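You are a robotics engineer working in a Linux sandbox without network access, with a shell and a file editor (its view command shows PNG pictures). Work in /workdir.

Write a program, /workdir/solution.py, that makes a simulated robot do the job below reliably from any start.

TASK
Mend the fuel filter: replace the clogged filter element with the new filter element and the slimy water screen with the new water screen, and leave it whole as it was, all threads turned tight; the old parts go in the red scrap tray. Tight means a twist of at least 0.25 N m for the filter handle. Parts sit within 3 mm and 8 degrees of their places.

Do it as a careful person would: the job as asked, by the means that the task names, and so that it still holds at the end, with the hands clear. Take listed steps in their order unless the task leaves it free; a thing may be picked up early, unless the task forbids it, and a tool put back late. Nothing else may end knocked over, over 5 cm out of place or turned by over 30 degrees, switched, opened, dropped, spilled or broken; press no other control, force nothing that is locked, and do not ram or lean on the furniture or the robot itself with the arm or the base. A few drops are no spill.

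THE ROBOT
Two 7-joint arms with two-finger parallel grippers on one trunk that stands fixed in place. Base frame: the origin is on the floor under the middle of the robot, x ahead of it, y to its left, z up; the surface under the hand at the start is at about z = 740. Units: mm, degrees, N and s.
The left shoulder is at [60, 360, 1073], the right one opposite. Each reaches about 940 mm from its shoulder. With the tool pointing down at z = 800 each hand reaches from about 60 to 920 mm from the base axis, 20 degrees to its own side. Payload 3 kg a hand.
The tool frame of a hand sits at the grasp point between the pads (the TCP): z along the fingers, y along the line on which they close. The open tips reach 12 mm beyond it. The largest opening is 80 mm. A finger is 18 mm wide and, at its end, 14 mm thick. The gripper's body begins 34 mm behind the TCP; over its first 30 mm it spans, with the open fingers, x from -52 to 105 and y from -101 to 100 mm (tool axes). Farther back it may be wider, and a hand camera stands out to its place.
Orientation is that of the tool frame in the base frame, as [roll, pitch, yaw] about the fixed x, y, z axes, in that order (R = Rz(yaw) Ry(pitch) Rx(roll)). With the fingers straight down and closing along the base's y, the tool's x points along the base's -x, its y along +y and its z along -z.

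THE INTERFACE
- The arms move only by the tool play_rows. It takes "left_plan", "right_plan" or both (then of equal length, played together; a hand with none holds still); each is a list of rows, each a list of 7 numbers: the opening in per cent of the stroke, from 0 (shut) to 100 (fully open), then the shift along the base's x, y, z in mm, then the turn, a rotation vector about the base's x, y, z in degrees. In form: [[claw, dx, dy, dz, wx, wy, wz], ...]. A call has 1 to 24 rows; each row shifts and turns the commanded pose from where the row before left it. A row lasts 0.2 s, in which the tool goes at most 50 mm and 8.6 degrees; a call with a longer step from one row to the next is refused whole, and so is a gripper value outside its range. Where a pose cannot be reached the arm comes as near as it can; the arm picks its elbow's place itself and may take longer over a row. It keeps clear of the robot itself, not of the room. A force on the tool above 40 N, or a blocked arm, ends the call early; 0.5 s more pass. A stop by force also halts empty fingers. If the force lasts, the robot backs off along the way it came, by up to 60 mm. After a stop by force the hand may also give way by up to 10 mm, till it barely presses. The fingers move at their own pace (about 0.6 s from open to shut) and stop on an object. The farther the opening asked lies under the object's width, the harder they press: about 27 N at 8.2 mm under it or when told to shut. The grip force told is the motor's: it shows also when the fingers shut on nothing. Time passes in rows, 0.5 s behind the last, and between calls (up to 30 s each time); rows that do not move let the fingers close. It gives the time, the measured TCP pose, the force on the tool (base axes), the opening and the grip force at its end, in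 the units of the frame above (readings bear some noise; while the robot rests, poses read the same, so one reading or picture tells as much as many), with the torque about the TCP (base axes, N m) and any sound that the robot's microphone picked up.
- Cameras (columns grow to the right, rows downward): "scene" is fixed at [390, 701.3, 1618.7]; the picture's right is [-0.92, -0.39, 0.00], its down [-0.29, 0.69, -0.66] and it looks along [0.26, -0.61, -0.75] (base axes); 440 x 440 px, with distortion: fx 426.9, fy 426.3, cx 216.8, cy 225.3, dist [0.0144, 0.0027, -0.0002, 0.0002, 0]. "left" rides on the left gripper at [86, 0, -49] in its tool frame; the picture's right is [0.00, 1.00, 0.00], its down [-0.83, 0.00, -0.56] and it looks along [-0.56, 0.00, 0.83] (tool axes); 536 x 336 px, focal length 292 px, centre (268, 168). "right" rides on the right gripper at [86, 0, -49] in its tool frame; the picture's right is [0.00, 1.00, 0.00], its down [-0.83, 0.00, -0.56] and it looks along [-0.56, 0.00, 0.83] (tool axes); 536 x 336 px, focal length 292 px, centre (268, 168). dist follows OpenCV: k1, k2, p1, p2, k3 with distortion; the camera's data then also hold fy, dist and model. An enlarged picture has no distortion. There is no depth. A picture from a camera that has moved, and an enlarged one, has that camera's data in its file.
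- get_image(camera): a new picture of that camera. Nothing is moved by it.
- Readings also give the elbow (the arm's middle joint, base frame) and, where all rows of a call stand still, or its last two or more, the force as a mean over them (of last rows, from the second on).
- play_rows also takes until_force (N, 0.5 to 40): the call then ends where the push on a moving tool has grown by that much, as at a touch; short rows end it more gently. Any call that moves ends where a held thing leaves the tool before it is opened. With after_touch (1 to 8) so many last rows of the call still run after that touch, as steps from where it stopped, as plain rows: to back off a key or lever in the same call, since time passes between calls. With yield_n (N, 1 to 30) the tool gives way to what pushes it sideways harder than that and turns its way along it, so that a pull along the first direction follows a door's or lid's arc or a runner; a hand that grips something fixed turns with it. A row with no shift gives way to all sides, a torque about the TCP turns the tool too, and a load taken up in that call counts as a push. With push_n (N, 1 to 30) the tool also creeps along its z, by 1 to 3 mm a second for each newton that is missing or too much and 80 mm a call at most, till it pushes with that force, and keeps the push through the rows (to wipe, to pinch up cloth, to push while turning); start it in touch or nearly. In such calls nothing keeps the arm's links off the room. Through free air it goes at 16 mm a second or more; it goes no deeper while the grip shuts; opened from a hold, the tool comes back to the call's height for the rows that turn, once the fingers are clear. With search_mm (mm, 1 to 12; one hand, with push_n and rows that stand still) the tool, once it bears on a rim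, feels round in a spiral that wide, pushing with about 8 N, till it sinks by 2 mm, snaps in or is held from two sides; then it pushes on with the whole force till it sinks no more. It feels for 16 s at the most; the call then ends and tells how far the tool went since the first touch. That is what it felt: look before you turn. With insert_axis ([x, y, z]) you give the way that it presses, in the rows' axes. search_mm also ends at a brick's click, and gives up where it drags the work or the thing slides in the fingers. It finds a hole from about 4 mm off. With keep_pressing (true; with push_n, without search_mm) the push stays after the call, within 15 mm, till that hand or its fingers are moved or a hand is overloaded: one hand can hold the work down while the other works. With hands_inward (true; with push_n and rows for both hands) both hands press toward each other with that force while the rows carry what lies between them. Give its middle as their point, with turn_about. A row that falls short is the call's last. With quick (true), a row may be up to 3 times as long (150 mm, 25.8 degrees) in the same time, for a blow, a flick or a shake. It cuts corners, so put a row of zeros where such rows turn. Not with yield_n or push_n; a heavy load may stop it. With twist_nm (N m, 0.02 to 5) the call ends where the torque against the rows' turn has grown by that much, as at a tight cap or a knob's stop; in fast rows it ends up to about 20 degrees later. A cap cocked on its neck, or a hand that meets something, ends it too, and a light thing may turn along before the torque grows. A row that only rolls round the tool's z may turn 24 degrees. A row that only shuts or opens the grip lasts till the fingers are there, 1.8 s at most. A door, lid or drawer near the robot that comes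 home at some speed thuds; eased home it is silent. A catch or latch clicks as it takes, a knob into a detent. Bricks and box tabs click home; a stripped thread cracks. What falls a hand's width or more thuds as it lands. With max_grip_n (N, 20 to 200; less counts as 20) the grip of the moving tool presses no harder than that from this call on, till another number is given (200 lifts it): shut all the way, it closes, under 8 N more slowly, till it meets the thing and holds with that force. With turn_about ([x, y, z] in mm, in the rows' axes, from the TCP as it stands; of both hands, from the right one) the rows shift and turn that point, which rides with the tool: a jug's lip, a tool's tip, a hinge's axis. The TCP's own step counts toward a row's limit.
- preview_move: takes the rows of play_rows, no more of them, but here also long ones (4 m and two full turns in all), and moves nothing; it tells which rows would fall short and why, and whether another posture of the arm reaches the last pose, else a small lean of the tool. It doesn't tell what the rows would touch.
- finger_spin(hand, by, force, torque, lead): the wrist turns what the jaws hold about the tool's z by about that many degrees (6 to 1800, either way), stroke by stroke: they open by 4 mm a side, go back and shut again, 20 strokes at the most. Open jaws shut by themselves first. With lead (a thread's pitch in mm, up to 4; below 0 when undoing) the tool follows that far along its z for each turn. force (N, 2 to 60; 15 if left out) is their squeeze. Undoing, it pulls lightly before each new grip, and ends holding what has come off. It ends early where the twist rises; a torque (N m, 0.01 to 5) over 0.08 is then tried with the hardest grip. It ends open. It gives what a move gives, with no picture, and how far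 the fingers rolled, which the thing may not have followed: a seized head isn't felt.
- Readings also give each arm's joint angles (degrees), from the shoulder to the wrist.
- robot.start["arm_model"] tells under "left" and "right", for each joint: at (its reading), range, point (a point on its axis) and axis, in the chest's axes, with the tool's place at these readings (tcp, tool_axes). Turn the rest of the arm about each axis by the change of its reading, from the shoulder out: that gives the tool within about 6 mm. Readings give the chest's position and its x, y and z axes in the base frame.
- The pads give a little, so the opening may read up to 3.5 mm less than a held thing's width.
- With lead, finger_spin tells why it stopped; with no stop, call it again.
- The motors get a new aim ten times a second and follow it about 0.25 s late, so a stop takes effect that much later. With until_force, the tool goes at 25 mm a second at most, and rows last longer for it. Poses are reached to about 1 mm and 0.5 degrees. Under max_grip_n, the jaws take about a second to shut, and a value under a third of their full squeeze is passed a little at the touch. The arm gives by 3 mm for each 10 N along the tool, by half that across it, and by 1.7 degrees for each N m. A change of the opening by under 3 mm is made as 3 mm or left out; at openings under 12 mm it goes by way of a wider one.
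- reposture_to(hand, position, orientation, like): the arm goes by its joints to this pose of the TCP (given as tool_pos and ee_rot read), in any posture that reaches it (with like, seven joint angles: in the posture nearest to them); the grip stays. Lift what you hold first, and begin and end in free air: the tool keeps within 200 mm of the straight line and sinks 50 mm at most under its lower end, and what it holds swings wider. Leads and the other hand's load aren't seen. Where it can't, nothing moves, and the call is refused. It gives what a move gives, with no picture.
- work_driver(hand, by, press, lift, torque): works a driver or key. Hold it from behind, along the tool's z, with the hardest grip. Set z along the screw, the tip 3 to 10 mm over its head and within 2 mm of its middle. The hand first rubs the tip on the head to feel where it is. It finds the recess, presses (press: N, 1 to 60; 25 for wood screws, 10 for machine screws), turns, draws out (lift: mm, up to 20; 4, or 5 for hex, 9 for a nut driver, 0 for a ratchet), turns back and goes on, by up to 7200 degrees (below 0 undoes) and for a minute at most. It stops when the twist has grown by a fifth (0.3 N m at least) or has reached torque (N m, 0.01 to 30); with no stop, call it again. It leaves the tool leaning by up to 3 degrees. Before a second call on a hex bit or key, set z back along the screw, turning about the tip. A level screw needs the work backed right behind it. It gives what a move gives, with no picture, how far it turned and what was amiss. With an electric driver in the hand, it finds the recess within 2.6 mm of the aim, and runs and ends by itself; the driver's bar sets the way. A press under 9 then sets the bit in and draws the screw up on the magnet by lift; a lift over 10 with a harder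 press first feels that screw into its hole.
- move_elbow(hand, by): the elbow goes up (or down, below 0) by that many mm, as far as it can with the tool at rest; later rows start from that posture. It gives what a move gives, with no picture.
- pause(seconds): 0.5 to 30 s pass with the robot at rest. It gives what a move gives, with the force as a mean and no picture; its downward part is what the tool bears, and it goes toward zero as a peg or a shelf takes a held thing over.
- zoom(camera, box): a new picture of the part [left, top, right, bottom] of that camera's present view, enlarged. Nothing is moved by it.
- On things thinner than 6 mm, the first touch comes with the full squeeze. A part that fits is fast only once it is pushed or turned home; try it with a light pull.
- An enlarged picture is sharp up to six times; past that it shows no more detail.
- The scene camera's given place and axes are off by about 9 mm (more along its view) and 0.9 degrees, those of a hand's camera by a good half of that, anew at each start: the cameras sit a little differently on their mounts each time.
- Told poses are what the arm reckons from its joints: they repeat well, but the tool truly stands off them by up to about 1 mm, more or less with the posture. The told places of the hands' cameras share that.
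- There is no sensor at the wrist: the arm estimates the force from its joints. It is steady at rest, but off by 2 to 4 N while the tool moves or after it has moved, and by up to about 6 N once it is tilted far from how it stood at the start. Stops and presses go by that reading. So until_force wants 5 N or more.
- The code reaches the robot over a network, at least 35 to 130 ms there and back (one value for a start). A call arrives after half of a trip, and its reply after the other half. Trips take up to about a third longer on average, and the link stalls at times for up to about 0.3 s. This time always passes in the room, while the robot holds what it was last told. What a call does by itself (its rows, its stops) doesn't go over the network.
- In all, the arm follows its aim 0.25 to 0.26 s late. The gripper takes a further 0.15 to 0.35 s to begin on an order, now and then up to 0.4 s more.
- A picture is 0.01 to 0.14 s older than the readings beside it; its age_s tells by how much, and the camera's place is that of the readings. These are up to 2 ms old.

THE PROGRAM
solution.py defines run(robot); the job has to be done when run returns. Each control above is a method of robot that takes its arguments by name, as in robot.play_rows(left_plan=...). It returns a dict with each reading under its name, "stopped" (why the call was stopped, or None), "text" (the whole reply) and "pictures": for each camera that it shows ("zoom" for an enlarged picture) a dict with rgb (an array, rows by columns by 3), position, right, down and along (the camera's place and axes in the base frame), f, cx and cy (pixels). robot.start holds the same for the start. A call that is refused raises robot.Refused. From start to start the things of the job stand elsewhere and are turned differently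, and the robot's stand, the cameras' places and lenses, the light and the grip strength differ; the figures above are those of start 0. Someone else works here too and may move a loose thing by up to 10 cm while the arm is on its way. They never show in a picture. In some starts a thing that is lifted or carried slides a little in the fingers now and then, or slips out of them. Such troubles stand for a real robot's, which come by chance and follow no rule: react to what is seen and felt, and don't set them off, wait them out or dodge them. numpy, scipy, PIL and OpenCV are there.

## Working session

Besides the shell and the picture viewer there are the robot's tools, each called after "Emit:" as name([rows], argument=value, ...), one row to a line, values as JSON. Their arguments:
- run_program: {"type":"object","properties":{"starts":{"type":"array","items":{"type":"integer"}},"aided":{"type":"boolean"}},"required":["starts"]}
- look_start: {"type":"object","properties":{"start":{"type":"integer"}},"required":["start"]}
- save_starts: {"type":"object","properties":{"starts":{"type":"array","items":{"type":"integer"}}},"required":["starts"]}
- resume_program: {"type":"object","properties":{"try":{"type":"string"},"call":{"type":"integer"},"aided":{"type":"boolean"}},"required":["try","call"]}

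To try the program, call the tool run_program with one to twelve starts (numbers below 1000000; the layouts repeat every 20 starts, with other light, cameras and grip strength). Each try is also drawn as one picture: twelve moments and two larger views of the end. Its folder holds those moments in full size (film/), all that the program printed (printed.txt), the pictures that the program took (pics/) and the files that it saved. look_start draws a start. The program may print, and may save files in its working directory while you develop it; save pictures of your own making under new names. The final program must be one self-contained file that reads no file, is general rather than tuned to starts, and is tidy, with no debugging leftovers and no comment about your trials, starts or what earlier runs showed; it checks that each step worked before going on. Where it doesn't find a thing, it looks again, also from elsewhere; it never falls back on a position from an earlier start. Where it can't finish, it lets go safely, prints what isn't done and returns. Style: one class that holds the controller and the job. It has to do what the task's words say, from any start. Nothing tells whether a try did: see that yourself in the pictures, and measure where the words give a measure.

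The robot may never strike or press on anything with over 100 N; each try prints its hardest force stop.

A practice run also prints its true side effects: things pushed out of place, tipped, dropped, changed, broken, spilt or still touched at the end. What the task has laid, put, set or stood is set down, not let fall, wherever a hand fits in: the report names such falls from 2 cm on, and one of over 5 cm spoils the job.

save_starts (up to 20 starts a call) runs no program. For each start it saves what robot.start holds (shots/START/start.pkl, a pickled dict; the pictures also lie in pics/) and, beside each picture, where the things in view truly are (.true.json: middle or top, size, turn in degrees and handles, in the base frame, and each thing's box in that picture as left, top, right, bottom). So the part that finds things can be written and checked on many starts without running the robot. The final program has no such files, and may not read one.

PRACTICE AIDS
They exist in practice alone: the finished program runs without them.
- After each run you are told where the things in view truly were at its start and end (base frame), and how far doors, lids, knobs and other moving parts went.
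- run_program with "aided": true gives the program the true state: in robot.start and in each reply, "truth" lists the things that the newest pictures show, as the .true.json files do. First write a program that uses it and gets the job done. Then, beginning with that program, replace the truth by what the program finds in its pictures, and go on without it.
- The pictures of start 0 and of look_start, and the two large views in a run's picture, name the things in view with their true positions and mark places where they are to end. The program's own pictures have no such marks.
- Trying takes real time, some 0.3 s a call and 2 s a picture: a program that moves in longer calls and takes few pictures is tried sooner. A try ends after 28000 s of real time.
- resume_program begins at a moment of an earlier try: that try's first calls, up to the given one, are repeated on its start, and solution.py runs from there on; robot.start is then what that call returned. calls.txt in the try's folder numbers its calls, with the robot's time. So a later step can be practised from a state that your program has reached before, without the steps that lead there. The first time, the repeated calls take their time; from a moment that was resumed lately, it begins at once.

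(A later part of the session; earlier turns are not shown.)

```bash
cd /workdir; for s in 79 80 81 82 84 85 86 89; do echo == $s; grep -E "TORTURE|MISHAP|plan .*(clogged|slimy)|release (clogged|slimy)|limit" runs/024_start$s/log.txt | cut -c1-190; python - <<E
import re
L=open('runs/024_start$s/log.txt').read().splitlines()
for i,l in enumerate(L):
    if ' plan ' in l and i+1<len(L) and re.search('clogged|slimy',l) and 'rec v' in L[i+1]: print('     ',L[i+1][:110])
E
done
```

```text
== 79
TORTURE drop filter handle at [498.  -39.7 873.9]
MISHAP RuntimeError: the filter handle is not in the fingers [123]
TORTURE drop filter cover at [ 718.8 -123.5 1039.2]
MISHAP RuntimeError: the filter cover is not in the fingers [144]
[194] t=332 plan clogged filter element -> scrap tray cpu=1.5 ('left', 46, 50, 15, [6.0, -29.0, -4.0, 142.0, -41.0, 23.0, -132.0], array([547.6, 134. , 790. ]))
  release clogged filter element [548.2 133.5 790.2] [1.8, 3.1, 0.6]
[216] t=365 plan slimy water screen -> scrap tray cpu=1.3 ('left', 21, 25, 0, [-4.0, -21.0, -0.0, 132.0, -75.0, -4.0, -106.0], array([534.9, 214. , 765. ]))
  release slimy water screen [534.5 213.4 765.4] [-1.4, 0.7, 0.8]
   [266] t=448 left z=[687.2, -41.2, 802.5] F=[-0.3, 3.2, 0.2] Tz=-0.52 w=74.9 {} stopped in row 1 (left hand): the force on the tool passed its limit a 
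        rec v48 clogged filter element n=1 s=1.03 at [689.  -40.  831.2] err [-1.  -0.  -2.8  0.2]
        rec v54 slimy water screen n=1 s=0.98 at [689.6 -39.7 792.3] err [-0.4  0.3 -1.7  0.2]
== 80
TORTURE drop filter cover at [ 441.  -119.8 1023.3]
MISHAP RuntimeError: the filter cover is not in the fingers [149]
[178] t=310 plan clogged filter element -> scrap tray cpu=1.3 ('left', 46, 50, 15, [4.0, -29.0, -2.0, 142.0, -39.0, 23.0, -133.0], array([672.8, 240.3, 790. ]))
TORTURE drop clogged filter element at [739.3   9.3 974.1]
MISHAP RuntimeError: the clogged filter element is not in the fingers [189]
[305] t=493 plan slimy water screen -> scrap tray cpu=0.8 ('left', 21, 25, 0, [-6.0, -21.0, 2.0, 132.0, -74.0, -4.0, -107.0], array([658.2, 263. , 765. ]))
  release slimy water screen [658.6 263.1 765.7] [0.3, 1.9, 1.2]
[330] t=531 plan clogged filter element -> scrap tray cpu=0.6 ('left', 46, 50, 130, [29.0, -33.0, -12.0, 143.0, 24.0, 37.0, -48.0], array([615.5, 329.9, 790. ]))
TORTURE drop clogged filter element at [551.7 167.2 842.5]
MISHAP RuntimeError: the clogged filter element is not in the fingers [343]
[351] t=569 plan clogged filter element -> scrap tray cpu=0.6 ('left', 28.0, 90, 27, [-32.0, -43.0, 32.0, 139.0, 21.0, 80.0, -164.0], array([614.3, 331.1, 772. ]))
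  release clogged filter element [615.  330.7 769.6] [0.0, 2.8, 0.3]
        rec v41 clogged filter element n=1 s=0.90 at [739.6   9.3 831.3] err [-0.4 -0.7 -2.7  0.5]
        rec v141 slimy water screen n=1 s=1.13 at [740.    8.1 791.7] err [-0.  -1.9 -2.3  0.4]
        rec v147 clogged filter element n=1 s=1.08 at [517.6  35.9 766.8] err [ 1.6 -3.1 -1.2  0.3]
        rec v151 clogged filter element n=1 s=0.98 at [562.3 215.2 765.3] err [-2.7 -1.8 -2.7 -0.6]
== 81
TORTURE drop spring plate at [690.6  39.8 933.6]
MISHAP RuntimeError: the spring plate is not in the fingers [176]
[185] t=322 plan clogged filter element -> scrap tray cpu=1.2 ('left', 46, 50, 15, [4.0, -29.0, -2.0, 142.0, -39.0, 23.0, -133.0], array([740. , 210.1, 790. ]))
  release clogged filter element [740.5 209.6 789.7] [1.6, -4.7, 1.8]
[210] t=360 plan slimy water screen -> scrap tray cpu=0.7 ('left', 21, 25, 0, [10.0, -21.0, -12.0, 131.0, -83.0, 0.0, -102.0], array([734.8, 290.9, 765. ]))
TORTURE drop slimy water screen at [734.8 290.3 841. ]
MISHAP RuntimeError: the slimy water screen is not in the fingers [226]
[235] t=403 plan slimy water screen -> scrap tray cpu=0.3 ('left', 21, 25, -39, [-118.0, 47.0, 138.0, 142.0, -29.0, 53.0, -182.0], array([734.8, 290.9, 765. ]))
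TORTURE drop slimy water screen at [734.3 291.5 809.5]
MISHAP RuntimeError: the slimy water screen is not in the fingers [247]
[255] t=432 plan slimy water screen -> scrap tray cpu=0.4 ('left', 21, 25, -122, [16.0, -35.0, -5.0, 138.0, 21.0, 86.0, 67.0], array([734.8, 290.9, 765. ]))
  release slimy water screen [735.1 291.  764.1] [1.4, -0.8, -2.1]
        rec v47 clogged filter element n=1 s=0.95 at [740.5  10.4 833.7] err [ 0.5  0.4 -0.3  0.2]
        rec v53 slimy water screen n=1 s=1.12 at [741.2  10.5 792.8] err [ 1.2  0.5 -1.2  0.3]
        rec v57 slimy water screen n=1 s=1.05 at [734.2 291.8 755.9] err [ 1.2 -0.2 -0.1  0. ]
        rec v61 slimy water screen n=1 s=1.11 at [734.5 293.  756. ] err [ 0.5 -0.  -0.   0. ]
== 82
[175] t=304 plan clogged filter element -> scrap tray cpu=1.5 ('left', 46, 50, -105, [7.0, -35.0, 2.0, 138.0, 51.0, 86.0, 76.0], array([665.9, 248.5, 790. ]))
TORTURE drop clogged filter element at [644.9  62.5 969.6]
MISHAP RuntimeError: the clogged filter element is not in the fingers [186]
[262] t=455 plan slimy water screen -> scrap tray cpu=0.5 ('left', 21, 25, 45, [36.0, -36.0, -26.0, 136.0, -89.0, 60.0, -86.0], array([665.9, 256.6, 777.3]))
TORTURE drop slimy water screen at [651.9 131.2 916.8]
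MISHAP RuntimeError: the slimy water screen is not in the fingers [278]
[395] t=644 plan clogged filter element -> scrap tray cpu=0.9 ('left', 28, 90, 81, [-27.0, -41.0, 28.0, 139.0, 19.0, 79.0, -108.0], array([661. , 221.9, 772. ]))
  release clogged filter element [661.6 222.6 772. ] [-1.0, -1.2, 2.9]
[428] t=674 plan slimy water screen -> scrap tray cpu=0.5 None
[428] t=674 plan slimy water screen -> table cpu=0.5 None
MISHAP RuntimeError: neither hand can take the slimy water screen [428]
[516] t=785 plan slimy water screen -> scrap tray cpu=0.8 None
[516] t=785 plan slimy water screen -> table cpu=0.8 None
MISHAP RuntimeError: neither hand can take the slimy water screen [516]
TORTURE drop new filter element at [624.9 -49.8 974.5]
MISHAP RuntimeError: the new filter element is not in the fingers [647]
        rec v33 clogged filter element n=1 s=0.85 at [639.6  10.4 834.9] err [-0.4  0.4  0.9  0.1]
        rec v95 slimy water screen n=1 s=1.28 at [639.9   9.7 792.5] err [-0.1 -0.3 -1.5  0.2]
        rec v196 clogged filter element n=1 s=0.85 at [663.8 166.4 771. ] err [-0.2 -0.6 -1.   3.1]
== 84
TORTURE drop filter cover at [ 640.4  -41.  1046.3]
MISHAP RuntimeError: the filter cover is not in the fingers [141]
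TORTURE drop filter cover at [ 773.  -217.9  999.1]
MISHAP RuntimeError: the filter cover is not in the fingers [239]
[316] t=552 plan clogged filter element -> scrap tray cpu=2.0 ('left', 46, 50, -60, [-14.0, -35.0, 24.0, 139.0, 66.0, 56.0, 99.0], array([468.6, 182.6, 790. ]))
  release clogged filter element [469.8 182.1 790.4] [-1.1, -1.8, 0.8]
[346] t=602 plan slimy water screen -> scrap tray cpu=1.1 ('right', 21, 25, 60, [38.0, -32.0, -13.0, 137.0, 71.0, 30.0, 92.0], array([507.3, 106.7, 777.4]))
  release slimy water screen [512.3 114.  765.7] [0.3, 0.8, -0.1]
        rec v140 clogged filter element n=1 s=0.94 at [639.6 -41.7 831.9] err [-0.4 -0.7 -2.1  0.6]
        rec v151 slimy water screen n=1 s=1.22 at [641.4 -41.7 793.5] err [ 0.4 -1.7 -0.5  0.2]
== 85
TORTURE drop filter cover at [ 608.6 -128.  1029. ]
MISHAP RuntimeError: the filter cover is not in the fingers [138]
[176] t=291 plan clogged filter element -> scrap tray cpu=1.5 ('left', 46, 50, 15, [8.0, -29.0, -6.0, 142.0, -42.0, 24.0, -131.0], array([601.2, 239.9, 790. ]))
TORTURE drop clogged filter element at [639.5  10.3 974.4]
MISHAP RuntimeError: the clogged filter element is not in the fingers [188]
[207] t=328 plan clogged filter element -> scrap tray cpu=1.8 ('left', 46, 50, 45, [-1.0, -33.0, 3.0, 141.0, -49.0, 45.0, -106.0], array([601.2, 239.9, 790. ]))
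  release clogged filter element [601.  240.1 790.2] [2.0, -2.9, -1.4]
[241] t=368 plan slimy water screen -> scrap tray cpu=0.6 ('left', 21, 25, -120, [8.0, -34.0, -2.0, 135.0, 64.0, 107.0, 71.0], array([582.8, 318.8, 765. ]))
  release slimy water screen [583.5 318.4 765.1] [0.5, -1.6, -0.2]
TORTURE drop new water screen at [ 702.4 -311.1  866.7]
MISHAP RuntimeError: the new water screen is not in the fingers [293]
        rec v39 clogged filter element n=1 s=1.03 at [639.7  10.2 831.2] err [-0.3  0.2 -2.8  0.3]
        rec v54 clogged filter element n=1 s=1.04 at [639.4  10.5 831. ] err [-0.6  0.5 -3.   0.3]
        rec v69 slimy water screen n=1 s=1.25 at [639.6  10.  792. ] err [-0.4 -0.  -2.   0.2]
== 86
TORTURE drop filter handle at [514.4 -40.2 896.5]
MISHAP RuntimeError: the filter handle is not in the fingers [135]
TORTURE drop spring plate at [615.1 -49.1 941.6]
MISHAP RuntimeError: the spring plate is not in the fingers [174]
[187] t=308 plan clogged filter element -> scrap tray cpu=1.4 ('left', 46, 50, -60, [-14.0, -35.0, 24.0, 139.0, 66.0, 56.0, 99.0], array([649.2, 190. , 790. ]))
TORTURE drop clogged filter element at [639.1 -40.2 973.6]
MISHAP RuntimeError: the clogged filter element is not in the fingers [199]
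[208] t=336 plan clogged filter element -> scrap tray cpu=1.4 ('left', 46, 50, -120, [8.0, -35.0, 0.0, 136.0, 46.0, 99.0, 67.0], array([649.2, 190. , 790. ]))
MISHAP RuntimeError: the clogged filter element is not in the fingers [220]
[229] t=372 plan slimy water screen -> scrap tray cpu=0.6 ('left', 21, 25, 0, [48.0, -30.0, -41.0, 130.0, -94.0, 17.0, -100.0], array([612.8, 262.4, 765. ]))
  release slimy water screen [613.8 262.4 764.3] [-1.1, 1.2, -1.4]
[257] t=416 plan clogged filter element -> scrap tray cpu=0.8 ('left', 46, 50, -53, [-6.0, -33.0, 19.0, 139.0, 61.0, 46.0, 106.0], array([649.2, 190. , 790. ]))
  release clogged filter element [649.2 189.9 789.9] [-0.2, 1.9, 1.1]
MISHAP RuntimeError: the filter cover is not in the fingers [543]
        rec v48 clogged filter element n=1 s=1.12 at [639.2 -40.1 831.2] err [-0.8 -0.1 -2.8  0.3]
        rec v53 clogged filter element n=1 s=0.94 at [639.1 -39.5 832.5] err [-0.9  0.5 -1.5  0.3]
        rec v58 slimy water screen n=1 s=1.12 at [639.7 -39.9 792.7] err [-0.3  0.1 -1.3  0.2]
        rec v64 clogged filter element n=1 s=0.97 at [654.  192.8 771.8] err [-1.  -0.2 -0.2  0. ]
== 89
TORTURE drop spring plate at [739.1 -89.6 948.1]
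MISHAP RuntimeError: the spring plate is not in the fingers [160]
TORTURE drop spring plate at [ 714.  -102.7  940.9]
MISHAP RuntimeError: the spring plate is not in the fingers [204]
[225] t=340 plan clogged filter element -> scrap tray cpu=1.6 ('left', 46, 50, -60, [-1.0, -33.0, 14.0, 140.0, 60.0, 50.0, 102.0], array([764.9, 141. , 790. ]))
TORTURE drop clogged filter element at [739.8 -89.7 973.5]
MISHAP RuntimeError: the clogged filter element is not in the fingers [238]
[247] t=370 plan clogged filter element -> scrap tray cpu=1.3 ('left', 46, 50, 0, [34.0, -30.0, -27.0, 141.0, -48.0, 22.0, -138.0], array([764.9, 141. , 790. ]))
  release clogged filter element [765.6 141.6 790.5] [-0.7, 0.6, 4.9]
[270] t=406 plan slimy water screen -> scrap tray cpu=0.7 ('left', 21, 25, -15, [18.0, -14.0, -14.0, 113.0, -141.0, -15.0, -45.0], array([728.9, 213.6, 765. ]))
  release slimy water screen [728.4 213.5 765.6] [-0.7, 0.0, 2.4]
        rec v68 clogged filter element n=1 s=1.03 at [740.  -89.8 832.1] err [-0.   0.2 -1.9  0.3]
        rec v73 clogged filter element n=1 s=1.11 at [739.4 -89.1 832. ] err [ 0.4  0.9 -2.   0.4]
        rec v79 slimy water screen n=1 s=1.04 at [740.5 -89.3 792.3] err [ 0.5 -0.3 -1.7  0.1]
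```

```bash
cd /workdir && wc -l src/*.py && cat dev/build.py && cat dev/ed.py && cat src/a_geometry.py src/b_models.py
```

```text
  219 src/a_geometry.py
  141 src/b_models.py
  314 src/c_vision.py
  157 src/d_arms.py
  768 src/e_job.py
 1599 total
# usage: build.py [extra dev files...]  -> solution.py
import glob,sys
src=''.join(open(f).read() for f in sorted(glob.glob('/workdir/src/*.py')))
for f in sys.argv[1:]: src+='\n\n'+open('/workdir/dev/'+f).read()
compile(src,'solution.py','exec'); open('/workdir/solution.py','w').write(src)
print(len(src.splitlines()),'lines')
def sub(s,old,new):
    assert s.count(old)==1,(s.count(old),old); return s.replace(old,new)
def cut(s,a,b,new):
    i=s.index(a); j=s.index(b,i) if b else len(s); return s[:i]+new+s[j:]
import glob
class F:
    def __init__(self,k): self.p=glob.glob(f'/workdir/src/{k}_*.py')[0] if len(k)==1 else '/workdir/'+k
    def __enter__(self): self.s=open(self.p).read(); return self
    def sub(self,a,b): self.s=sub(self.s,a,b)
    def cut(self,a,b,c): self.s=cut(self.s,a,b,c)
    def __exit__(self,t,*a):
        if t is None: open(self.p,'w').write(self.s)
"""Mends the fuel filter: a new water screen and a new element go in, the old ones go to the scrap tray.

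Every thing is a small model of boxes and cylinders.  The models are fitted to the edges in the hand
cameras' pictures, and the same models keep the planned moves clear of the things.  Units are mm,
degrees and N; a pose is a 4 x 4 matrix.
"""
import contextlib
import functools
import itertools
from types import SimpleNamespace as Record

import cv2
import numpy as np
from scipy.ndimage import map_coordinates
from scipy.spatial.transform import Rotation


# ---------------------------------------------------------------------------------------------- poses

def shift(x=0.0, y=0.0, z=0.0):
    pose = np.eye(4)
    pose[:3, 3] = x, y, z
    return pose


def motion(step):
    """The pose of a six-vector: a shift and a rotation vector."""
    pose = shift(*step[:3])
    pose[:3, :3] = cv2.Rodrigues(np.radians(np.array(step[3:], float)))[0]
    return pose


def turn(x=0.0, y=0.0, z=0.0):
    return motion([0, 0, 0, x, y, z])


def apply(pose, points):
    return points @ np.swapaxes(pose[..., :3, :3], -1, -2) + pose[..., None, :3, 3]


def inverse(pose):
    return np.linalg.inv(pose)


def difference(start, end):
    """The shift and the rotation vector, both in base axes, that lead from one pose to another."""
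    spin = Rotation.from_matrix(end[..., :3, :3] @ np.swapaxes(start[..., :3, :3], -1, -2))
    return np.concatenate([end[..., :3, 3] - start[..., :3, 3], spin.as_rotvec(degrees=True)], -1)


def moved(pose, step):
    """The pose after a shift and a turn about its own origin, both in base axes."""
    result = turn(*step[3:]) @ pose
    result[:3, 3] = pose[:3, 3] + step[:3]
    return result


def at_height(pose, z):
    return shift(z=z - pose[2, 3]) @ pose


def between(start, end, mm, degrees):
    """Poses along the straight way from start to end, no farther apart than given."""
    step = difference(start, end)
    count = int(np.ceil(max(np.linalg.norm(step[:3]) / mm, np.linalg.norm(step[3:]) / degrees, 1e-3)))
    return [moved(start, step * (i + 1) / count) for i in range(count)]


def along(way, mm, degrees):
    """Poses from a way's first to its last, no farther apart than given."""
    return np.array([way[0]] + [pose for leg in itertools.pairwise(way) for pose in between(*leg, mm, degrees)])


def gap(first, second):
    return np.linalg.norm(first[:3, 3] - second[:3, 3])


def apart(first, second):
    """How much two poses differ, in mm and degrees alike."""
    return np.linalg.norm(difference(first, second))


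def tilt_of(pose):
    return np.degrees(np.arccos(np.clip(pose[2, 2], -1, 1)))


def rolled(start, end):
    """How far a pose is turned about the z axis of another, between -90 and 270 degrees."""
    x, y, _ = start[:3, :3].T @ end[:3, 0]
    return (np.degrees(np.arctan2(y, x)) + 90) % 360 - 90


def lattice(step, x=0.0, y=0.0, z=0.0):
    """Points a step apart round the origin, out to the given distances."""
    lines = [step * np.arange(-(reach // step), reach // step + 1) for reach in (x, y, z)]
    return np.stack(np.meshgrid(*lines, indexing="ij"), -1).reshape(-1, 3)


def best_apart(points, costs, spacing, count):
    """The indices of the cheapest points that keep some way from each other."""
    chosen, costs = [], np.array(costs, float)
    while len(chosen) < count and np.isfinite(costs).any():
        chosen.append(np.argmin(costs))
        costs[np.linalg.norm(points - points[chosen[-1]], axis=1) < spacing] = np.inf
    return chosen


# --------------------------------------------------------------------------------------------- solids

def box(x, y, z, frame=np.eye(4), colour=None, drawn=True, opaque=True, rounded=False, bore=0):
    """A solid between three pairs of bounds.  Its edges are looked for in pictures if it is `drawn`."""
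    low, high = np.transpose([x, y, z]).astype(float)
    solid = Record(frame=np.eye(4), half=(high - low) / 2, rounded=rounded, bore=bore, colour=colour, drawn=drawn,
                   opaque=opaque)
    solid.marks = skin([solid], solid.half.max() / 2.5)
    solid.frame = frame @ shift(*(low + high) / 2)
    return solid


def cylinder(radius, z, frame=np.eye(4), **looks):
    return box((-radius, radius), (-radius, radius), z, frame, rounded=True, **looks)


def placed(shape, pose, grow=0.0):
    return [Record(**dict(vars(s), frame=pose @ s.frame, half=s.half + grow)) for s in shape]


def distance(solid, points):
    """Signed distance of points from a solid."""
    local = np.abs((points - solid.frame[:3, 3]) @ solid.frame[:3, :3])
    if solid.rounded:
        out = np.stack([np.hypot(local[..., 0], local[..., 1]), local[..., 2]], -1) - solid.half[1:]
    else:
        out = local - solid.half
    return np.linalg.norm(np.maximum(out, 0), axis=-1) + np.minimum(out.max(-1), 0)


def skin(shape, step):
    """Points on the surface of a shape, about a step apart."""
    clouds = []
    for solid in shape:
        x, y, z = (np.linspace(-h, h, int(2 * h / step) + 2) for h in solid.half)
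        if solid.rounded:
            angles = np.linspace(0, 2 * np.pi, int(2 * np.pi * x[-1] / step) + 6, endpoint=False)
            circle = np.c_[np.cos(angles), np.sin(angles)]
            levels = [(x[-1], level) for level in z] + [(r, end) for r in x[:-1] if r >= solid.bore for end in z[[0, -1]]]
            points = np.vstack([np.c_[circle * r, np.full(len(circle), level)] for r, level in levels])
        else:
            points = np.stack(np.meshgrid(x, y, z), -1).reshape(-1, 3)
            points = points[np.isclose(np.abs(points), solid.half).any(1)]
        clouds.append(apply(solid.frame, points))
    return np.vstack(clouds)


def collides(cloud, poses, solids):
    """For each pose, whether it brings a point of the cloud into one of the solids."""
    points = apply(np.asarray(poses), cloud)
    low, high = points.min(1), points.max(1)
    hit = np.zeros(len(points), bool)
    for solid in solids:
        middle, reach = solid.frame[:3, 3], np.abs(solid.frame[:3, :3]) @ solid.half
        near = np.flatnonzero(~hit & (low < middle + reach).all(1) & (high > middle - reach).all(1))
        which, point = np.nonzero(np.abs(points[near, :, 2] - middle[2]) < reach[2])
        hit[near[which[distance(solid, points[near[which], point]) < 0]]] = True
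    return hit


def hidden(shape, points, eye, grow=-0.3):
    """Which points cannot be seen from the eye because the shape is in the way."""
    result = np.zeros(len(points), bool)
    for solid in shape:
        half = solid.half + grow
        if not solid.opaque or half.min() <= 0:
            continue
        start = (points - solid.frame[:3, 3]) @ solid.frame[:3, :3]
        way = (eye - points) @ solid.frame[:3, :3] + 1e-9
        ends = np.sort([(-half - start) / way, (half - start) / way], 0)
        enter, leave = np.maximum(ends[0].max(1), 0), np.minimum(ends[1].min(1), 1)
        if solid.rounded:
            speed = (way[:, :2] ** 2).sum(1)
            middle = -(start[:, :2] * way[:, :2]).sum(1) / speed
            width = np.sqrt(np.maximum(middle ** 2 - ((start[:, :2] ** 2).sum(1) - half[0] ** 2) / speed, 0))
            enter, leave = np.maximum(enter, middle - width), np.minimum(leave, middle + width)
            widest = np.max([np.hypot(*(start + share[:, None] * way)[:, :2].T) for share in (enter, leave)], 0)
            leave[widest < solid.bore - grow] = 0
        result |= enter < leave
    return result


def outline(shape, eye, step):
    """Points on the rims, corners and flanks of a shape that the eye sees, their lines' directions and solids."""
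    points, ways, owners = [], [], []
    for index, solid in enumerate(shape):
        if not solid.drawn:
            continue
        half, lines, local = solid.half, [], []
        if solid.rounded:
            for radius, z in itertools.product({half[0], solid.bore} - {0}, {-half[2], half[2]}):
                angles = np.linspace(0, 2 * np.pi, int(2 * np.pi * radius / step) + 4, endpoint=False)
                circle = np.c_[np.cos(angles), np.sin(angles), 0 * angles]
                local.append((circle * radius + [0, 0, z], circle[:, [1, 0, 2]] * [-1, 1, 0]))
            x, y, _ = (eye - solid.frame[:3, 3]) @ solid.frame[:3, :3]
            if np.hypot(x, y) > half[0]:
                flanks = np.arctan2(y, x) + np.array([-1, 1]) * np.arccos(half[0] / np.hypot(x, y))
                lines = [(half * [np.cos(a), np.sin(a), 0], 2) for a in flanks]
        else:
            lines = [(half * np.roll([0, a, b], axis), axis) for axis in range(3) for a in (-1, 1) for b in (-1, 1)]
        for middle, axis in lines:
            count = int(2 * half[axis] / step)
            way = np.tile(np.eye(3)[axis], (count, 1))
            local.append((middle + way * (np.arange(count)[:, None] - (count - 1) / 2) * step, way))
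        points += [apply(solid.frame, p) for p, _ in local]
        ways += [w @ solid.frame[:3, :3].T for _, w in local]
        owners += [index] * sum(len(p) for p, _ in local)
    points, ways = np.vstack(points), np.vstack(ways)
    seen = ~hidden(shape, points, eye)
    return points[seen], ways[seen], np.array(owners)[seen]


# --------------------------------------------------------------------------------------------- models

SIDES = {"left": 1, "right": -1}
TABLE_HEIGHT = 740.0
POST_TOP = 174.0
TRAY_FLOOR = 4.0
REACH = 1020.0
PITCH = 1.5
THREAD_LENGTH = 6.5
ALL_ROUND = range(0, 360, 15)
RIGHTING = (0, 20, -20, 35, 45, 60, 70, -35, -45, -60)
TOPPLING = (90, 110, -110, 120, -120, 135, -135, 155, -155)
LEANING = (15, 35, 70, 105)

FILTER, TRAY, LEAFLET = "filter", "scrap tray", "leaflet"
HANDLE, COVER, SPRING = "filter handle", "filter cover", "spring plate"
OLD_ELEMENT, NEW_ELEMENT = "clogged filter element", "new filter element"
OLD_SCREEN, NEW_SCREEN = "slimy water screen", "new water screen"
POST, ASIDE = "post", "table"


def grips(level, width, leans, azimuths=ALL_ROUND, offset=np.eye(4)):
    """Ways to pinch a part at a level of its axis, the best first.  A positive lean raises the camera."""
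    return [Record(level=level, width=width, lean=lean, azimuths=azimuths, offset=offset) for lean in leans]


def end_grips(length, azimuths=ALL_ROUND):
    """Ways to pinch a lying part by its two ends."""
    return grips(length / 2, length, (90, -90), azimuths, turn(z=90))


def thing(shape, good, grain=8, tilts=(0,), wobble=20, period=0, headings=(), seat=None, seat_lean=None, usual=(),
          spare=()):
    """A model with its origin under its middle.

    It is sought in steps of `grain`, and a right fit reaches a likeness of about `good`.  It can rest at the
    `tilts`, to which it falls back from `wobble` degrees off.  It looks the same after a turn by `period` (0 if
    it is round), and it is turned any way unless `headings` are given.  On the post it sits at `seat`, where the
    hand may have to lean by `seat_lean`.  It is taken with the `usual` grips, or else with the `spare` ones.
    """
    cloud = skin(shape, grain)
    return Record(shape=shape, cloud=cloud, middle=np.array([0, 0, cloud[:, 2].max() / 2]), good=good, grain=grain,
                  size=np.linalg.norm(np.ptp(cloud, axis=0)), tilts=tilts, wobble=wobble, period=period,
                  headings=headings, seat=seat, seat_lean=seat_lean, usual=list(usual), spare=list(spare))


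def element(cap, paper):
    shape = [cylinder(28, (0, 2), colour=cap, bore=7), cylinder(27.5, (2, 54), colour=paper, bore=7),
             cylinder(28, (54, 56), colour=cap, bore=7)]
    return thing(shape, 0.65, tilts=(0, 90), seat=66, usual=grips(46, 55, (50, 55, 60, 65)),
                 spare=grips(46, 55, RIGHTING) + grips(28, 55, TOPPLING[:3]) + end_grips(56))


def screen(colour, leans):
    shape = [cylinder(27, (0, 24), colour=colour, bore=7)]
    return thing(shape, 0.65, tilts=(0, 90), wobble=30, seat=42, seat_lean=70, usual=grips(21, 53, leans),
                 spare=grips(17, 53, RIGHTING) + grips(12, 53, TOPPLING[:3]) + end_grips(24))


PIPE = shift(z=24) @ turn(x=90)
MODELS = {
    FILTER: thing([box((-54.5, 54.5), (-66, 66), (0, 6.5), colour="dark"), cylinder(43, (6.5, 49)),
                   cylinder(37, (49, 49)), cylinder(6, (49, 160)), cylinder(4.8, (160, POST_TOP)),
                   cylinder(11, (-66, 66), PIPE, drawn=False), cylinder(8, (66, 77), PIPE, colour="red"),
                   cylinder(8, (-77, -66), PIPE, colour="red"),
                   cylinder(9, (49.5, 57), shift(z=18) @ turn(y=-90), colour="yellow")], 0.4, grain=12, period=360),
    TRAY: thing([box((-95, 95), (-65, 65), (0, TRAY_FLOOR), colour="red")]
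                + [box((-100, 100), y, (0, 35), colour="red") for y in ((-70, -65), (65, 70))]
                + [box(x, (-70, 70), (0, 35), colour="red") for x in ((-100, -95), (95, 100))],
                0.45, grain=20, period=180),
    LEAFLET: thing([box((0, 3), (-210, 210), (0, 297), shift(x=-96) @ turn(y=27), colour="foreign"),
                    box((-20, 96), (-210, 210), (0, 140), drawn=False)],
                   0.75, grain=30, period=360, headings=range(-40, 41, 10)),
    HANDLE: thing([cylinder(10.7, (0, 27.5), colour="yellow"),
                   cylinder(5, (-29.5, 29.5), shift(z=22) @ turn(y=90), colour="yellow")],
                  0.55, grain=6, tilts=(0, 90, 180), period=180, seat=161, usual=grips(18, 22, (0,), (0, 180)),
                  spare=grips(22, 60, RIGHTING + TOPPLING, (90, 270)) + end_grips(27.5, (90, 270))
                  + grips(1, 22, (135, -135), (90, 270))),
    COVER: thing([cylinder(36, (0, 12), colour="dark", bore=32.3), cylinder(35.6, (11, 99), opaque=False),
                  cylinder(14.6, (100, 118.3), colour="dark", bore=6.7)],
                 0.5, tilts=(0, 90, 180), seat=42, usual=grips(117.5, 32, (0,)) + grips(118.5, 32, (-10, 10)),
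                 spare=grips(114, 32, RIGHTING[1:]) + grips(55, 71, (90, -90), offset=shift(z=-6))
                 + grips(10, 71, TOPPLING[3:])),
    SPRING: thing([cylinder(20, (0, 2.5), colour="steel", bore=6.5),
                   cylinder(12.2, (2.5, 17.6), colour="steel", bore=10.8)],
                  0.5, grain=6, tilts=(0, 116, 180), seat=122, usual=grips(20, 25, (0, -10, 10)), wobble=45,
                  spare=grips(19, 25, RIGHTING[1:4]) + grips(1.5, 40, (-70, -80, 100, 0, 180) + TOPPLING)),
    OLD_ELEMENT: element("dark", "dark"),
    NEW_ELEMENT: element("white", "foreign"),
    OLD_SCREEN: screen("dark", (25, 30)),
    NEW_SCREEN: screen("yellow", (50, 45, 65)),
}
WRIST = 207.0
LENS = shift(86, 0, -49) @ turn(y=-34)
HAND_BODY = [box((-22, 22), (-102, 102), (-45, -34)), box((-32, 32), (-102, 102), (-100, -45)),
             box((-52, -32), (-15, 15), (-85, -45)), box((32, 92), (-8, 8), (-95, -68)),
             box((-12, 12), (-12, 12), (-30, -6), LENS), box((-28, 28), (-90, 90), (-150, -100)),
             cylinder(48, (-WRIST - 82, -100))]
PAD_FACES = [box((8.9, 9), y, (-6, 9.1), colour="dark") for y in ((-49.3, -40), (40, 49.3))]


def fingers(opening):
    return [box((-x, x), (opening / 2, opening / 2 + thickness), z, turn(z=side))
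            for x, thickness, z in ((9, 14, (-8, 12)), (10.5, 26, (-34, -8))) for side in (0, 180)]


@functools.cache
def hand_cloud(opening):
    return np.vstack([skin(HAND_BODY, 10), skin(fingers(opening), 6)])


def opening_for(grip):
    return min(80, grip.width + 22)


def middle_of(model, pose):
    return pose[:3, :3] @ model.middle + pose[:3, 3]


def resting(model, attitude, spot):
    """The pose of a thing that is turned as given, with its middle over the spot and its foot on it."""
    x, y, _ = middle_of(model, attitude)
    return shift(*spot) @ shift(-x, -y, -apply(attitude, model.cloud)[:, 2].min()) @ attitude


def nearest_alike(model, pose, other):
    """Of the poses in which a thing looks as it does in `pose`, the one that is turned most like the other."""
    angle = rolled(pose, other)
    return pose @ turn(z=model.period * round(angle / model.period) if model.period else angle)


def attitudes(model, step, tilts=None):
    """The ways in which a thing can rest, a step apart.  One with two like ends lies with its top to the robot."""
    results = []
    for tilt in tilts or model.tilts:
        first = 180 if tilt == 90 and 180 not in model.tilts else 0
        headings = model.headings or range(first, 360 if tilt % 180 else model.period or 1, step)
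        results += [turn(z=heading) @ turn(x=tilt) for heading in headings]
    return results
```

```bash
cd /workdir && cat src/c_vision.py
```

```text
# --------------------------------------------------------------------------------------------- vision

# How far a fit may shift and turn a thing, by where it is.
ON_TABLE = [8, 8, 0.1, 0.03, 0.03, 10]
ON_POST = [0.5, 0.5, 4, 0.3, 0.3, 10]
ASKEW = [3, 3, 4, 4, 4, 10]


def ramp(value, low, high):
    return np.clip((value - low) / (high - low), 0, 1)


def log_colours(picture):
    """Blueness, redness and lightness of every pixel, as logarithms."""
    red, green, blue = np.moveaxis(np.log(cv2.GaussianBlur(picture["rgb"].astype(np.float32), (0, 0), 1) + 8), -1, 0)
    return np.stack([blue - red, red - green, green])


def table_tone(picture):
    """The colour of the blue table, as this camera renders it."""
    colours = log_colours(picture)
    return np.median(colours[:, colours[0] >= np.percentile(colours[0], 65)], axis=1)


def make_view(hand, tool, picture, tone, mount, blinds):
    """A picture with its camera, its colour classes and the solids that ride in front of the lens."""
    camera = shift(*picture["position"])
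    camera[:3, :3] = Rotation.from_matrix(np.c_[picture["right"], picture["down"], picture["along"]]).as_matrix()
    red, green, blue = np.moveaxis(picture["rgb"].astype(np.float32), -1, 0)
    level = (red + green + blue) / 3 + 20
    image = 120 * np.dstack([np.log(level), 1.5 * (blue - red) / level, (1.5 * green - 0.75 * (red + blue)) / level])
    blueness, redness, light = log_colours(picture) - tone[:, None, None]
    around = cv2.medianBlur(np.uint8(np.clip(128 + 60 * light[::4, ::4], 0, 255)), 21).astype(np.float32)
    contrast = light - (cv2.resize(around, light.shape[::-1]) - 128) / 60
    warmth = -blueness - redness
    is_red = ramp(redness - warmth, 0.12, 0.3) * ramp(redness, 0.3, 0.45)
    foreign = ramp(-blueness, 0.16, 0.3) * (1 - is_red)
    unlike = np.maximum(foreign, ramp(-contrast, 0.6, 0.9) * (1 - is_red))
    colours = dict(foreign=foreign, red=is_red, plain=1 - unlike - is_red, dark=unlike * ramp(-light, -0.3, 0.1),
                   yellow=ramp(warmth, 0.42, 0.65) * ramp(light, -1.3, -0.9),
                   white=foreign * ramp(-warmth, -0.6, -0.45) * ramp(light, -0.3, 0.1),
                   steel=np.maximum(ramp(-blueness, 0.1, 0.22), ramp(np.abs(contrast), 0.25, 0.5)) * (1 - is_red))
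    return Record(hand=hand, tool=tool, camera=camera @ mount, centre=np.array([picture["cx"], picture["cy"]]) - 0.5,
                  f=picture["f"], image=image, colours=colours, blinds=blinds, blurred={})


def project(view, points, camera=None):
    """The pixels of points; points behind the lens land far outside the picture."""
    camera = view.camera if camera is None else camera
    local = (points - camera[:3, 3]) @ camera[:3, :3]
    return np.where(local[..., 2:] > 20, view.centre + view.f * local[..., :2] / np.maximum(local[..., 2:], 20), -1e4)


def in_picture(view, pixels, border=2):
    return ((pixels >= border) & (pixels <= np.array(view.image.shape[1::-1]) - 1 - border)).all(-1)


def pick(image, pixels):
    """The image's values at the nearest pixels."""
    column, row = np.moveaxis(np.rint(pixels).astype(int), -1, 0)
    return image[np.clip(row, 0, image.shape[0] - 1), np.clip(column, 0, image.shape[1] - 1)]


def blurred(view, sigma):
    if sigma not in view.blurred:
        view.blurred[sigma] = cv2.GaussianBlur(view.image, (0, 0), sigma)
    return view.blurred[sigma]


def in_sight(view, points, others):
    return in_picture(view, project(view, points)) & ~hidden(view.blinds + others, points, view.camera[:3, 3], 0.5)


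def share_seen(view, model, pose, others):
    """How much of the side that a thing turns to the camera is in the view."""
    front = model.cloud[~hidden(model.shape, model.cloud, (inverse(pose) @ view.camera)[:3, 3])]
    return in_sight(view, apply(pose, front), others).sum() / max(len(front), 1)


def seen_enough(views, model, pose, others):
    """1 if a view shows nearly all of a thing, else less."""
    return ramp(max(share_seen(view, model, pose, others) for view in views), 0, 0.85)


def pixels_per_mm(view, point):
    return view.f / np.linalg.norm(point - view.camera[:3, 3])


def seen_outline(view, shape, others, spacing):
    """The points of a shape's outline that a view shows, some pixels apart, and the share of it that they make up."""
    points, ways, owners = outline(shape, view.camera[:3, 3], spacing / pixels_per_mm(view, shape[0].frame[:3, 3]))
    seen = in_sight(view, points, others)
    pixels = project(view, points[seen])
    ahead = project(view, points[seen] + 0.1 * ways[seen]) - pixels
    normals = ahead[:, ::-1] * [1, -1] / (np.linalg.norm(ahead, axis=1, keepdims=True) + 1e-9)
    return Record(points=points[seen], pixels=pixels, normals=normals, owners=owners[seen],
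                  share=seen.sum() / max(len(seen), 1))


def find_edges(view, pixels, normals, reach):
    """How far along each normal the likeliest edge lies, and how clear it is (0 to 1)."""
    offsets = np.arange(-reach - 1.5, reach + 1.6, 0.5)
    tangents = normals[:, ::-1] * [1, -1]
    spots = (pixels[:, None, None] + offsets[:, None, None] * normals[:, None, None]
             + np.array([-1.0, 1.0])[:, None] * tangents[:, None, None])
    image = blurred(view, 0.7)
    values = np.stack([map_coordinates(image[..., c], [spots[..., 1], spots[..., 0]], order=1, mode="nearest")
                       for c in range(3)], -1)
    profile = values.mean(2)
    across = np.linalg.norm(profile[:, 2:] - profile[:, :-2], axis=-1)
    clutter = np.linalg.norm(values[:, 2:-2, 1] - values[:, 2:-2, 0], axis=-1) / 2
    before, here, after = across[:, :-2], across[:, 1:-1], across[:, 2:]
    clear = ramp(here - clutter, 1.5, 8) * (here >= before) * (here > after)
    best = np.argmax(clear * here ** 0.3 * np.exp(-0.5 * (offsets[2:-2] / reach) ** 2), 1)
    before, here, after, clear = (a[np.arange(len(best)), best] for a in (before, here, after, clear))
    fine = np.clip(0.25 * (after - before) / np.maximum(2 * here - before - after, 1e-6), -0.25, 0.25)
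    return offsets[2:-2][best] + fine, clear


def refine(targets, spread, others):
    """The state, of about the given spread, that brings shapes onto the edges in views.

    A target is a view, a shape and a function that gives the shape's pose in that view for a state.
    """
    state, prior = np.zeros(len(spread)), 1 / np.array(spread, float) ** 2
    for reach in (5, 3, 2):
        parts = []
        for view, shape, pose_for in targets:
            now = pose_for(state)
            nudges = np.array([pose_for(state + 0.01 * unit) for unit in np.eye(len(state))]) @ inverse(now)
            line = seen_outline(view, placed(shape, now), others, 3)
            offsets, clear = find_edges(view, line.pixels, line.normals, reach)
            slopes = ((project(view, apply(nudges, line.points)) - line.pixels) * line.normals).sum(-1) / 0.01
            parts.append(np.vstack([slopes, offsets, clear * min(2, 100 / max(len(offsets), 1))]))
        slopes, (offsets, weights) = np.split(np.hstack(parts), [-2])
        step = np.zeros(len(state))
        for _ in range(5):
            weighted = slopes * weights / (1 + (3 * (step @ slopes - offsets) / reach) ** 2)
            step = np.linalg.solve(weighted @ slopes.T + np.diag(prior), weighted @ offsets - prior * state)
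        state += step
    return state


def fit(views, shape, pose, spread, others):
    """Moves a shape onto the edges in the views, by about `spread` (three shifts and three turns)."""
    return moved(pose, refine([(view, shape, functools.partial(moved, pose)) for view in views], spread, others))


def seen_marks(shape, eye):
    """For each colour of a shape, the points of that colour that face the eye."""
    marks = {}
    for solid in shape:
        if solid.colour:
            marks.setdefault(solid.colour, []).append(apply(solid.frame, solid.marks))
    marks = {colour: np.vstack(points) for colour, points in marks.items()}
    return {colour: points[~hidden(shape, points, eye)] for colour, points in marks.items()}


def likeness(views, shape, others, slack, shifts=np.zeros((1, 3))):
    """For each shift of a shape, how well the views show its edges, to `slack` mm, and its colours (1 at best).

    An edge counts by its direction more than by its strength, so that a faint one tells and clutter tells against.
    Every solid of the shape has to show.
    """
    edges, counts, colours, share = np.zeros((len(shifts), len(shape))), np.zeros(len(shape)), {}, 0
    for view in views:
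        reach = max(1.2, slack * pixels_per_mm(view, shape[0].frame[:3, 3]))
        image = blurred(view, max(1, round(reach / 2.5)))
        line = seen_outline(view, shape, others, 2 * reach)
        pixels = project(view, line.points + shifts[:, None])
        across, clutter = (((pick(image, pixels + way) - pick(image, pixels - way)) ** 2).sum(-1)
                           for way in (reach * line.normals, reach * line.normals[:, ::-1] * [1, -1]))
        owned = np.eye(len(shape))[line.owners]
        edges += (across - 2 * clutter) / (across + 2 * clutter + 16) @ owned
        counts, share = counts + owned.sum(0), max(share, line.share)
        for colour, points in seen_marks(shape, view.camera[:3, 3]).items():
            pixels = project(view, points[in_sight(view, points, others)] + shifts[:, None])
            colours.setdefault(colour, [np.full((len(shifts), 2), 0.4)]).append(pick(view.colours[colour], pixels))
    shown = np.average(np.log(np.maximum(edges / (counts + 1), 0) + 0.05), 1, np.sqrt(counts) + 1e-9)
    tints = np.mean([np.log(np.hstack(values).mean(1)) for values in colours.values()], 0)
    return ramp(share, 0, 0.6) * np.exp(shown + tints / 3)


def best_shift(views, shape, poses, others, slack, shifts):
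    """The best likeness and pose out of some poses, each tried at all the shifts."""
    scores = np.array([likeness(views, placed(shape, pose), others, slack, shifts) for pose in poses])
    which, where = np.unravel_index(scores.argmax(), scores.shape)
    return scores.max(), shift(*shifts[where]) @ poses[which]


def match(views, model, shape, poses, shifts, spread, others):
    """The best score (about 1 for a right fit) and pose of a shape, out of some poses and shifts, refined."""
    coarse = np.linalg.norm(shifts[0] - shifts[1]) if len(shifts) > 1 else 0
    starts = {}
    for pose in poses:
        starts.setdefault(round(tilt_of(pose) / 30), []).append(best_shift(views, shape, [pose], others, coarse, shifts))
    results = []
    for _, pose in itertools.chain(*(sorted(group, key=score_of)[-2:] for group in starts.values())):
        step = coarse
        while step > 3.5:
            step /= 2
            swing = min(6, np.degrees(3 * step / model.size))
            tries = [moved(pose, np.array([0, 0, 0, 0, 0, k * swing])) for k in range(-3, 4)]
            pose = best_shift(views, shape, tries, others, step / 2, lattice(step / 2, 3 * step, 3 * step))[1]
        pose = fit(views, shape, pose, spread, others)
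        results.append((likeness(views, placed(shape, pose), others, 1)[0] / model.good, pose))
    return max(results, key=score_of)


def score_of(result):
    return result[0]


def uncovered(view, solids):
    """A mask of the pixels that none of the solids covers, with a rim of zeros."""
    mask = np.pad(np.ones(np.array(view.image.shape[:2]) - 2, np.float32), 1)
    for solid in view.blinds + solids:
        pixels = project(view, apply(solid.frame, solid.marks + 3 * np.sign(solid.marks)))
        pixels = pixels[(np.abs(pixels) < 5e3).all(1)]
        if len(pixels):
            cv2.fillConvexPoly(mask, cv2.convexHull(np.int32(pixels)), 0)
    return mask


def bare_table(views, margin):
    """Points of the table top that have nothing but bare table within the margin."""
    grid = lattice(10, 500, 750) + [720, 0, TABLE_HEIGHT]
    bare = np.max([pick(view.colours["plain"] * uncovered(view, []), project(view, grid)) for view in views], 0)
    bare = cv2.medianBlur(np.uint8(bare > 0.5).reshape(-1, 151), 3)
    room = 10 * cv2.distanceTransform(np.pad(bare, 1), cv2.DIST_L2, 5)[1:-1, 1:-1]
    patches = cv2.connectedComponents(np.uint8(room > 30))[1].ravel()
    sizes = np.bincount(patches)
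    return grid[(room.ravel() > margin) & (sizes[patches] >= 0.2 * sizes[1:].max(initial=0))]


def likely_places(views, model, shape, table, others, trust):
    """A few poses, within the span of some points of the table, where the views show a shape on plain ground.

    The function `trust` weighs the places.
    """
    if not len(table):
        return []
    inside = np.maximum(np.ptp(table, axis=0)[:2] / 2 + 30 - model.size / 5, 0)
    spots = lattice(model.grain, *inside) + (table.min(0) + table.max(0)) / 2
    masks = [uncovered(view, others) for view in views]
    eye = np.mean([view.camera[:3, 3] for view in views], 0) - spots.mean(0)

    def evidence(colour, points, where, neutral):
        points = points[::len(points) // 30 + 1] + where[:, None]
        pixels = [project(view, points) for view in views]
        seen = np.array([pick(mask, p) for mask, p in zip(masks, pixels)])
        shown = np.array([pick(view.colours[colour], p) for view, p in zip(views, pixels)])
        return (seen * (shown - neutral)).sum((0, 2)) / (seen.sum((0, 2)) + 0.3 * points.shape[1] + 1e-6)

    def score(pose, where):
        solids = placed(shape, pose)
        marks = {colour: points for colour, points in seen_marks(solids, eye).items() if len(points)}
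        ground = lattice(model.grain, model.size, model.size)
        room = np.min([distance(solid, ground) for solid in solids], 0) / model.grain
        ground = ground[(room > 0.9) & (room < 2) & ~hidden(solids, ground, eye, model.grain)]
        around = [evidence(colour, ground, where, 0) for colour in {"foreign", *marks} - {"dark", "steel"}]
        return np.mean([evidence(*mark, where, 0.35) for mark in marks.items()], 0) - 0.7 * np.max(around, 0)

    spots = spots[np.hypot(*spots[:, :2].T) < REACH + model.size / 2]
    spots = spots[evidence("plain", model.middle * [[0.2], [1], [1.8]], spots, 0.8) < 0]
    poses = [resting(model, attitude, (0, 0, 0)) for attitude in attitudes(model, 20)]
    scores = (np.array([score(pose, spots) for pose in poses]) + 0.3) * trust(spots)
    nearby, results = lattice(model.grain / 2, model.grain, model.grain), []
    for index in best_apart(spots, -scores.max(0), 3 * model.grain, 40):
        tries = [shift(*spots[index]) @ poses[k] for k in np.argsort(-scores[:, index])[:3]]
        edges, pose = best_shift(views, shape, tries, others, model.grain / 2, nearby)
        results.append((edges * scores[:, index].max() * seen_enough(views, model, pose, others), pose))
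    places = np.array([middle_of(model, pose) for _, pose in results])
    return [results[i][1] for i in best_apart(places, [-score for score, _ in results], 3 * model.grain, 4)]


def remounted(view, mount):
    return Record(**dict(vars(view), camera=view.camera @ mount))


def from_tool(view):
    """The view in the frame of the hand that carries its camera."""
    return Record(**dict(vars(view), camera=inverse(view.tool) @ view.camera, blinds=[]))


def mount_error(state, hand):
    """A hand camera's error on its mount, out of a state that begins with the filter's six numbers."""
    return motion(state.reshape(-1, 6)[1 + list(SIDES).index(hand)])


def seeming_pose(view, pose, state):
    """Where the filter, or with no pose the hand, seems to be in a view, for a state of all the errors."""
    pose = np.eye(4) if pose is None else moved(pose, state[:6])
    return view.camera @ inverse(view.camera @ mount_error(state, view.hand)) @ pose


def calibrate(views, shape, pose):
    """The filter's score and pose and each camera's error, from views that show the filter and the open pads."""
    model, mounts = MODELS[FILTER], {}
    for hand in SIDES:
        own = [from_tool(view) for view in views if view.hand == hand]
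        shifts = lattice(2, 14, 14, 24) @ LENS[:3, :3].T
        pads = match(own, model, PAD_FACES, [np.eye(4)], shifts, [2, 2, 2, 0.5, 0.05, 0.5], [])[1]
        mounts[hand] = inverse(own[0].camera) @ inverse(pads) @ own[0].camera
    for reach in (24, 0):
        now = [remounted(view, mounts[view.hand]) for view in views]
        score, pose = match(now, model, shape, [pose], lattice(4, reach, reach), ON_TABLE, [])
        targets = [(view, shape, functools.partial(seeming_pose, view, pose)) for view in now]
        targets += [(view, PAD_FACES, functools.partial(seeming_pose, view, None)) for view in map(from_tool, now)]
        state = refine(targets, ON_TABLE + [3, 3, 3, 0.5, 0.5, 0.5] * len(SIDES), [])
        pose, mounts = moved(pose, state[:6]), {hand: mounts[hand] @ mount_error(state, hand) for hand in SIDES}
    return score, pose, mounts
```

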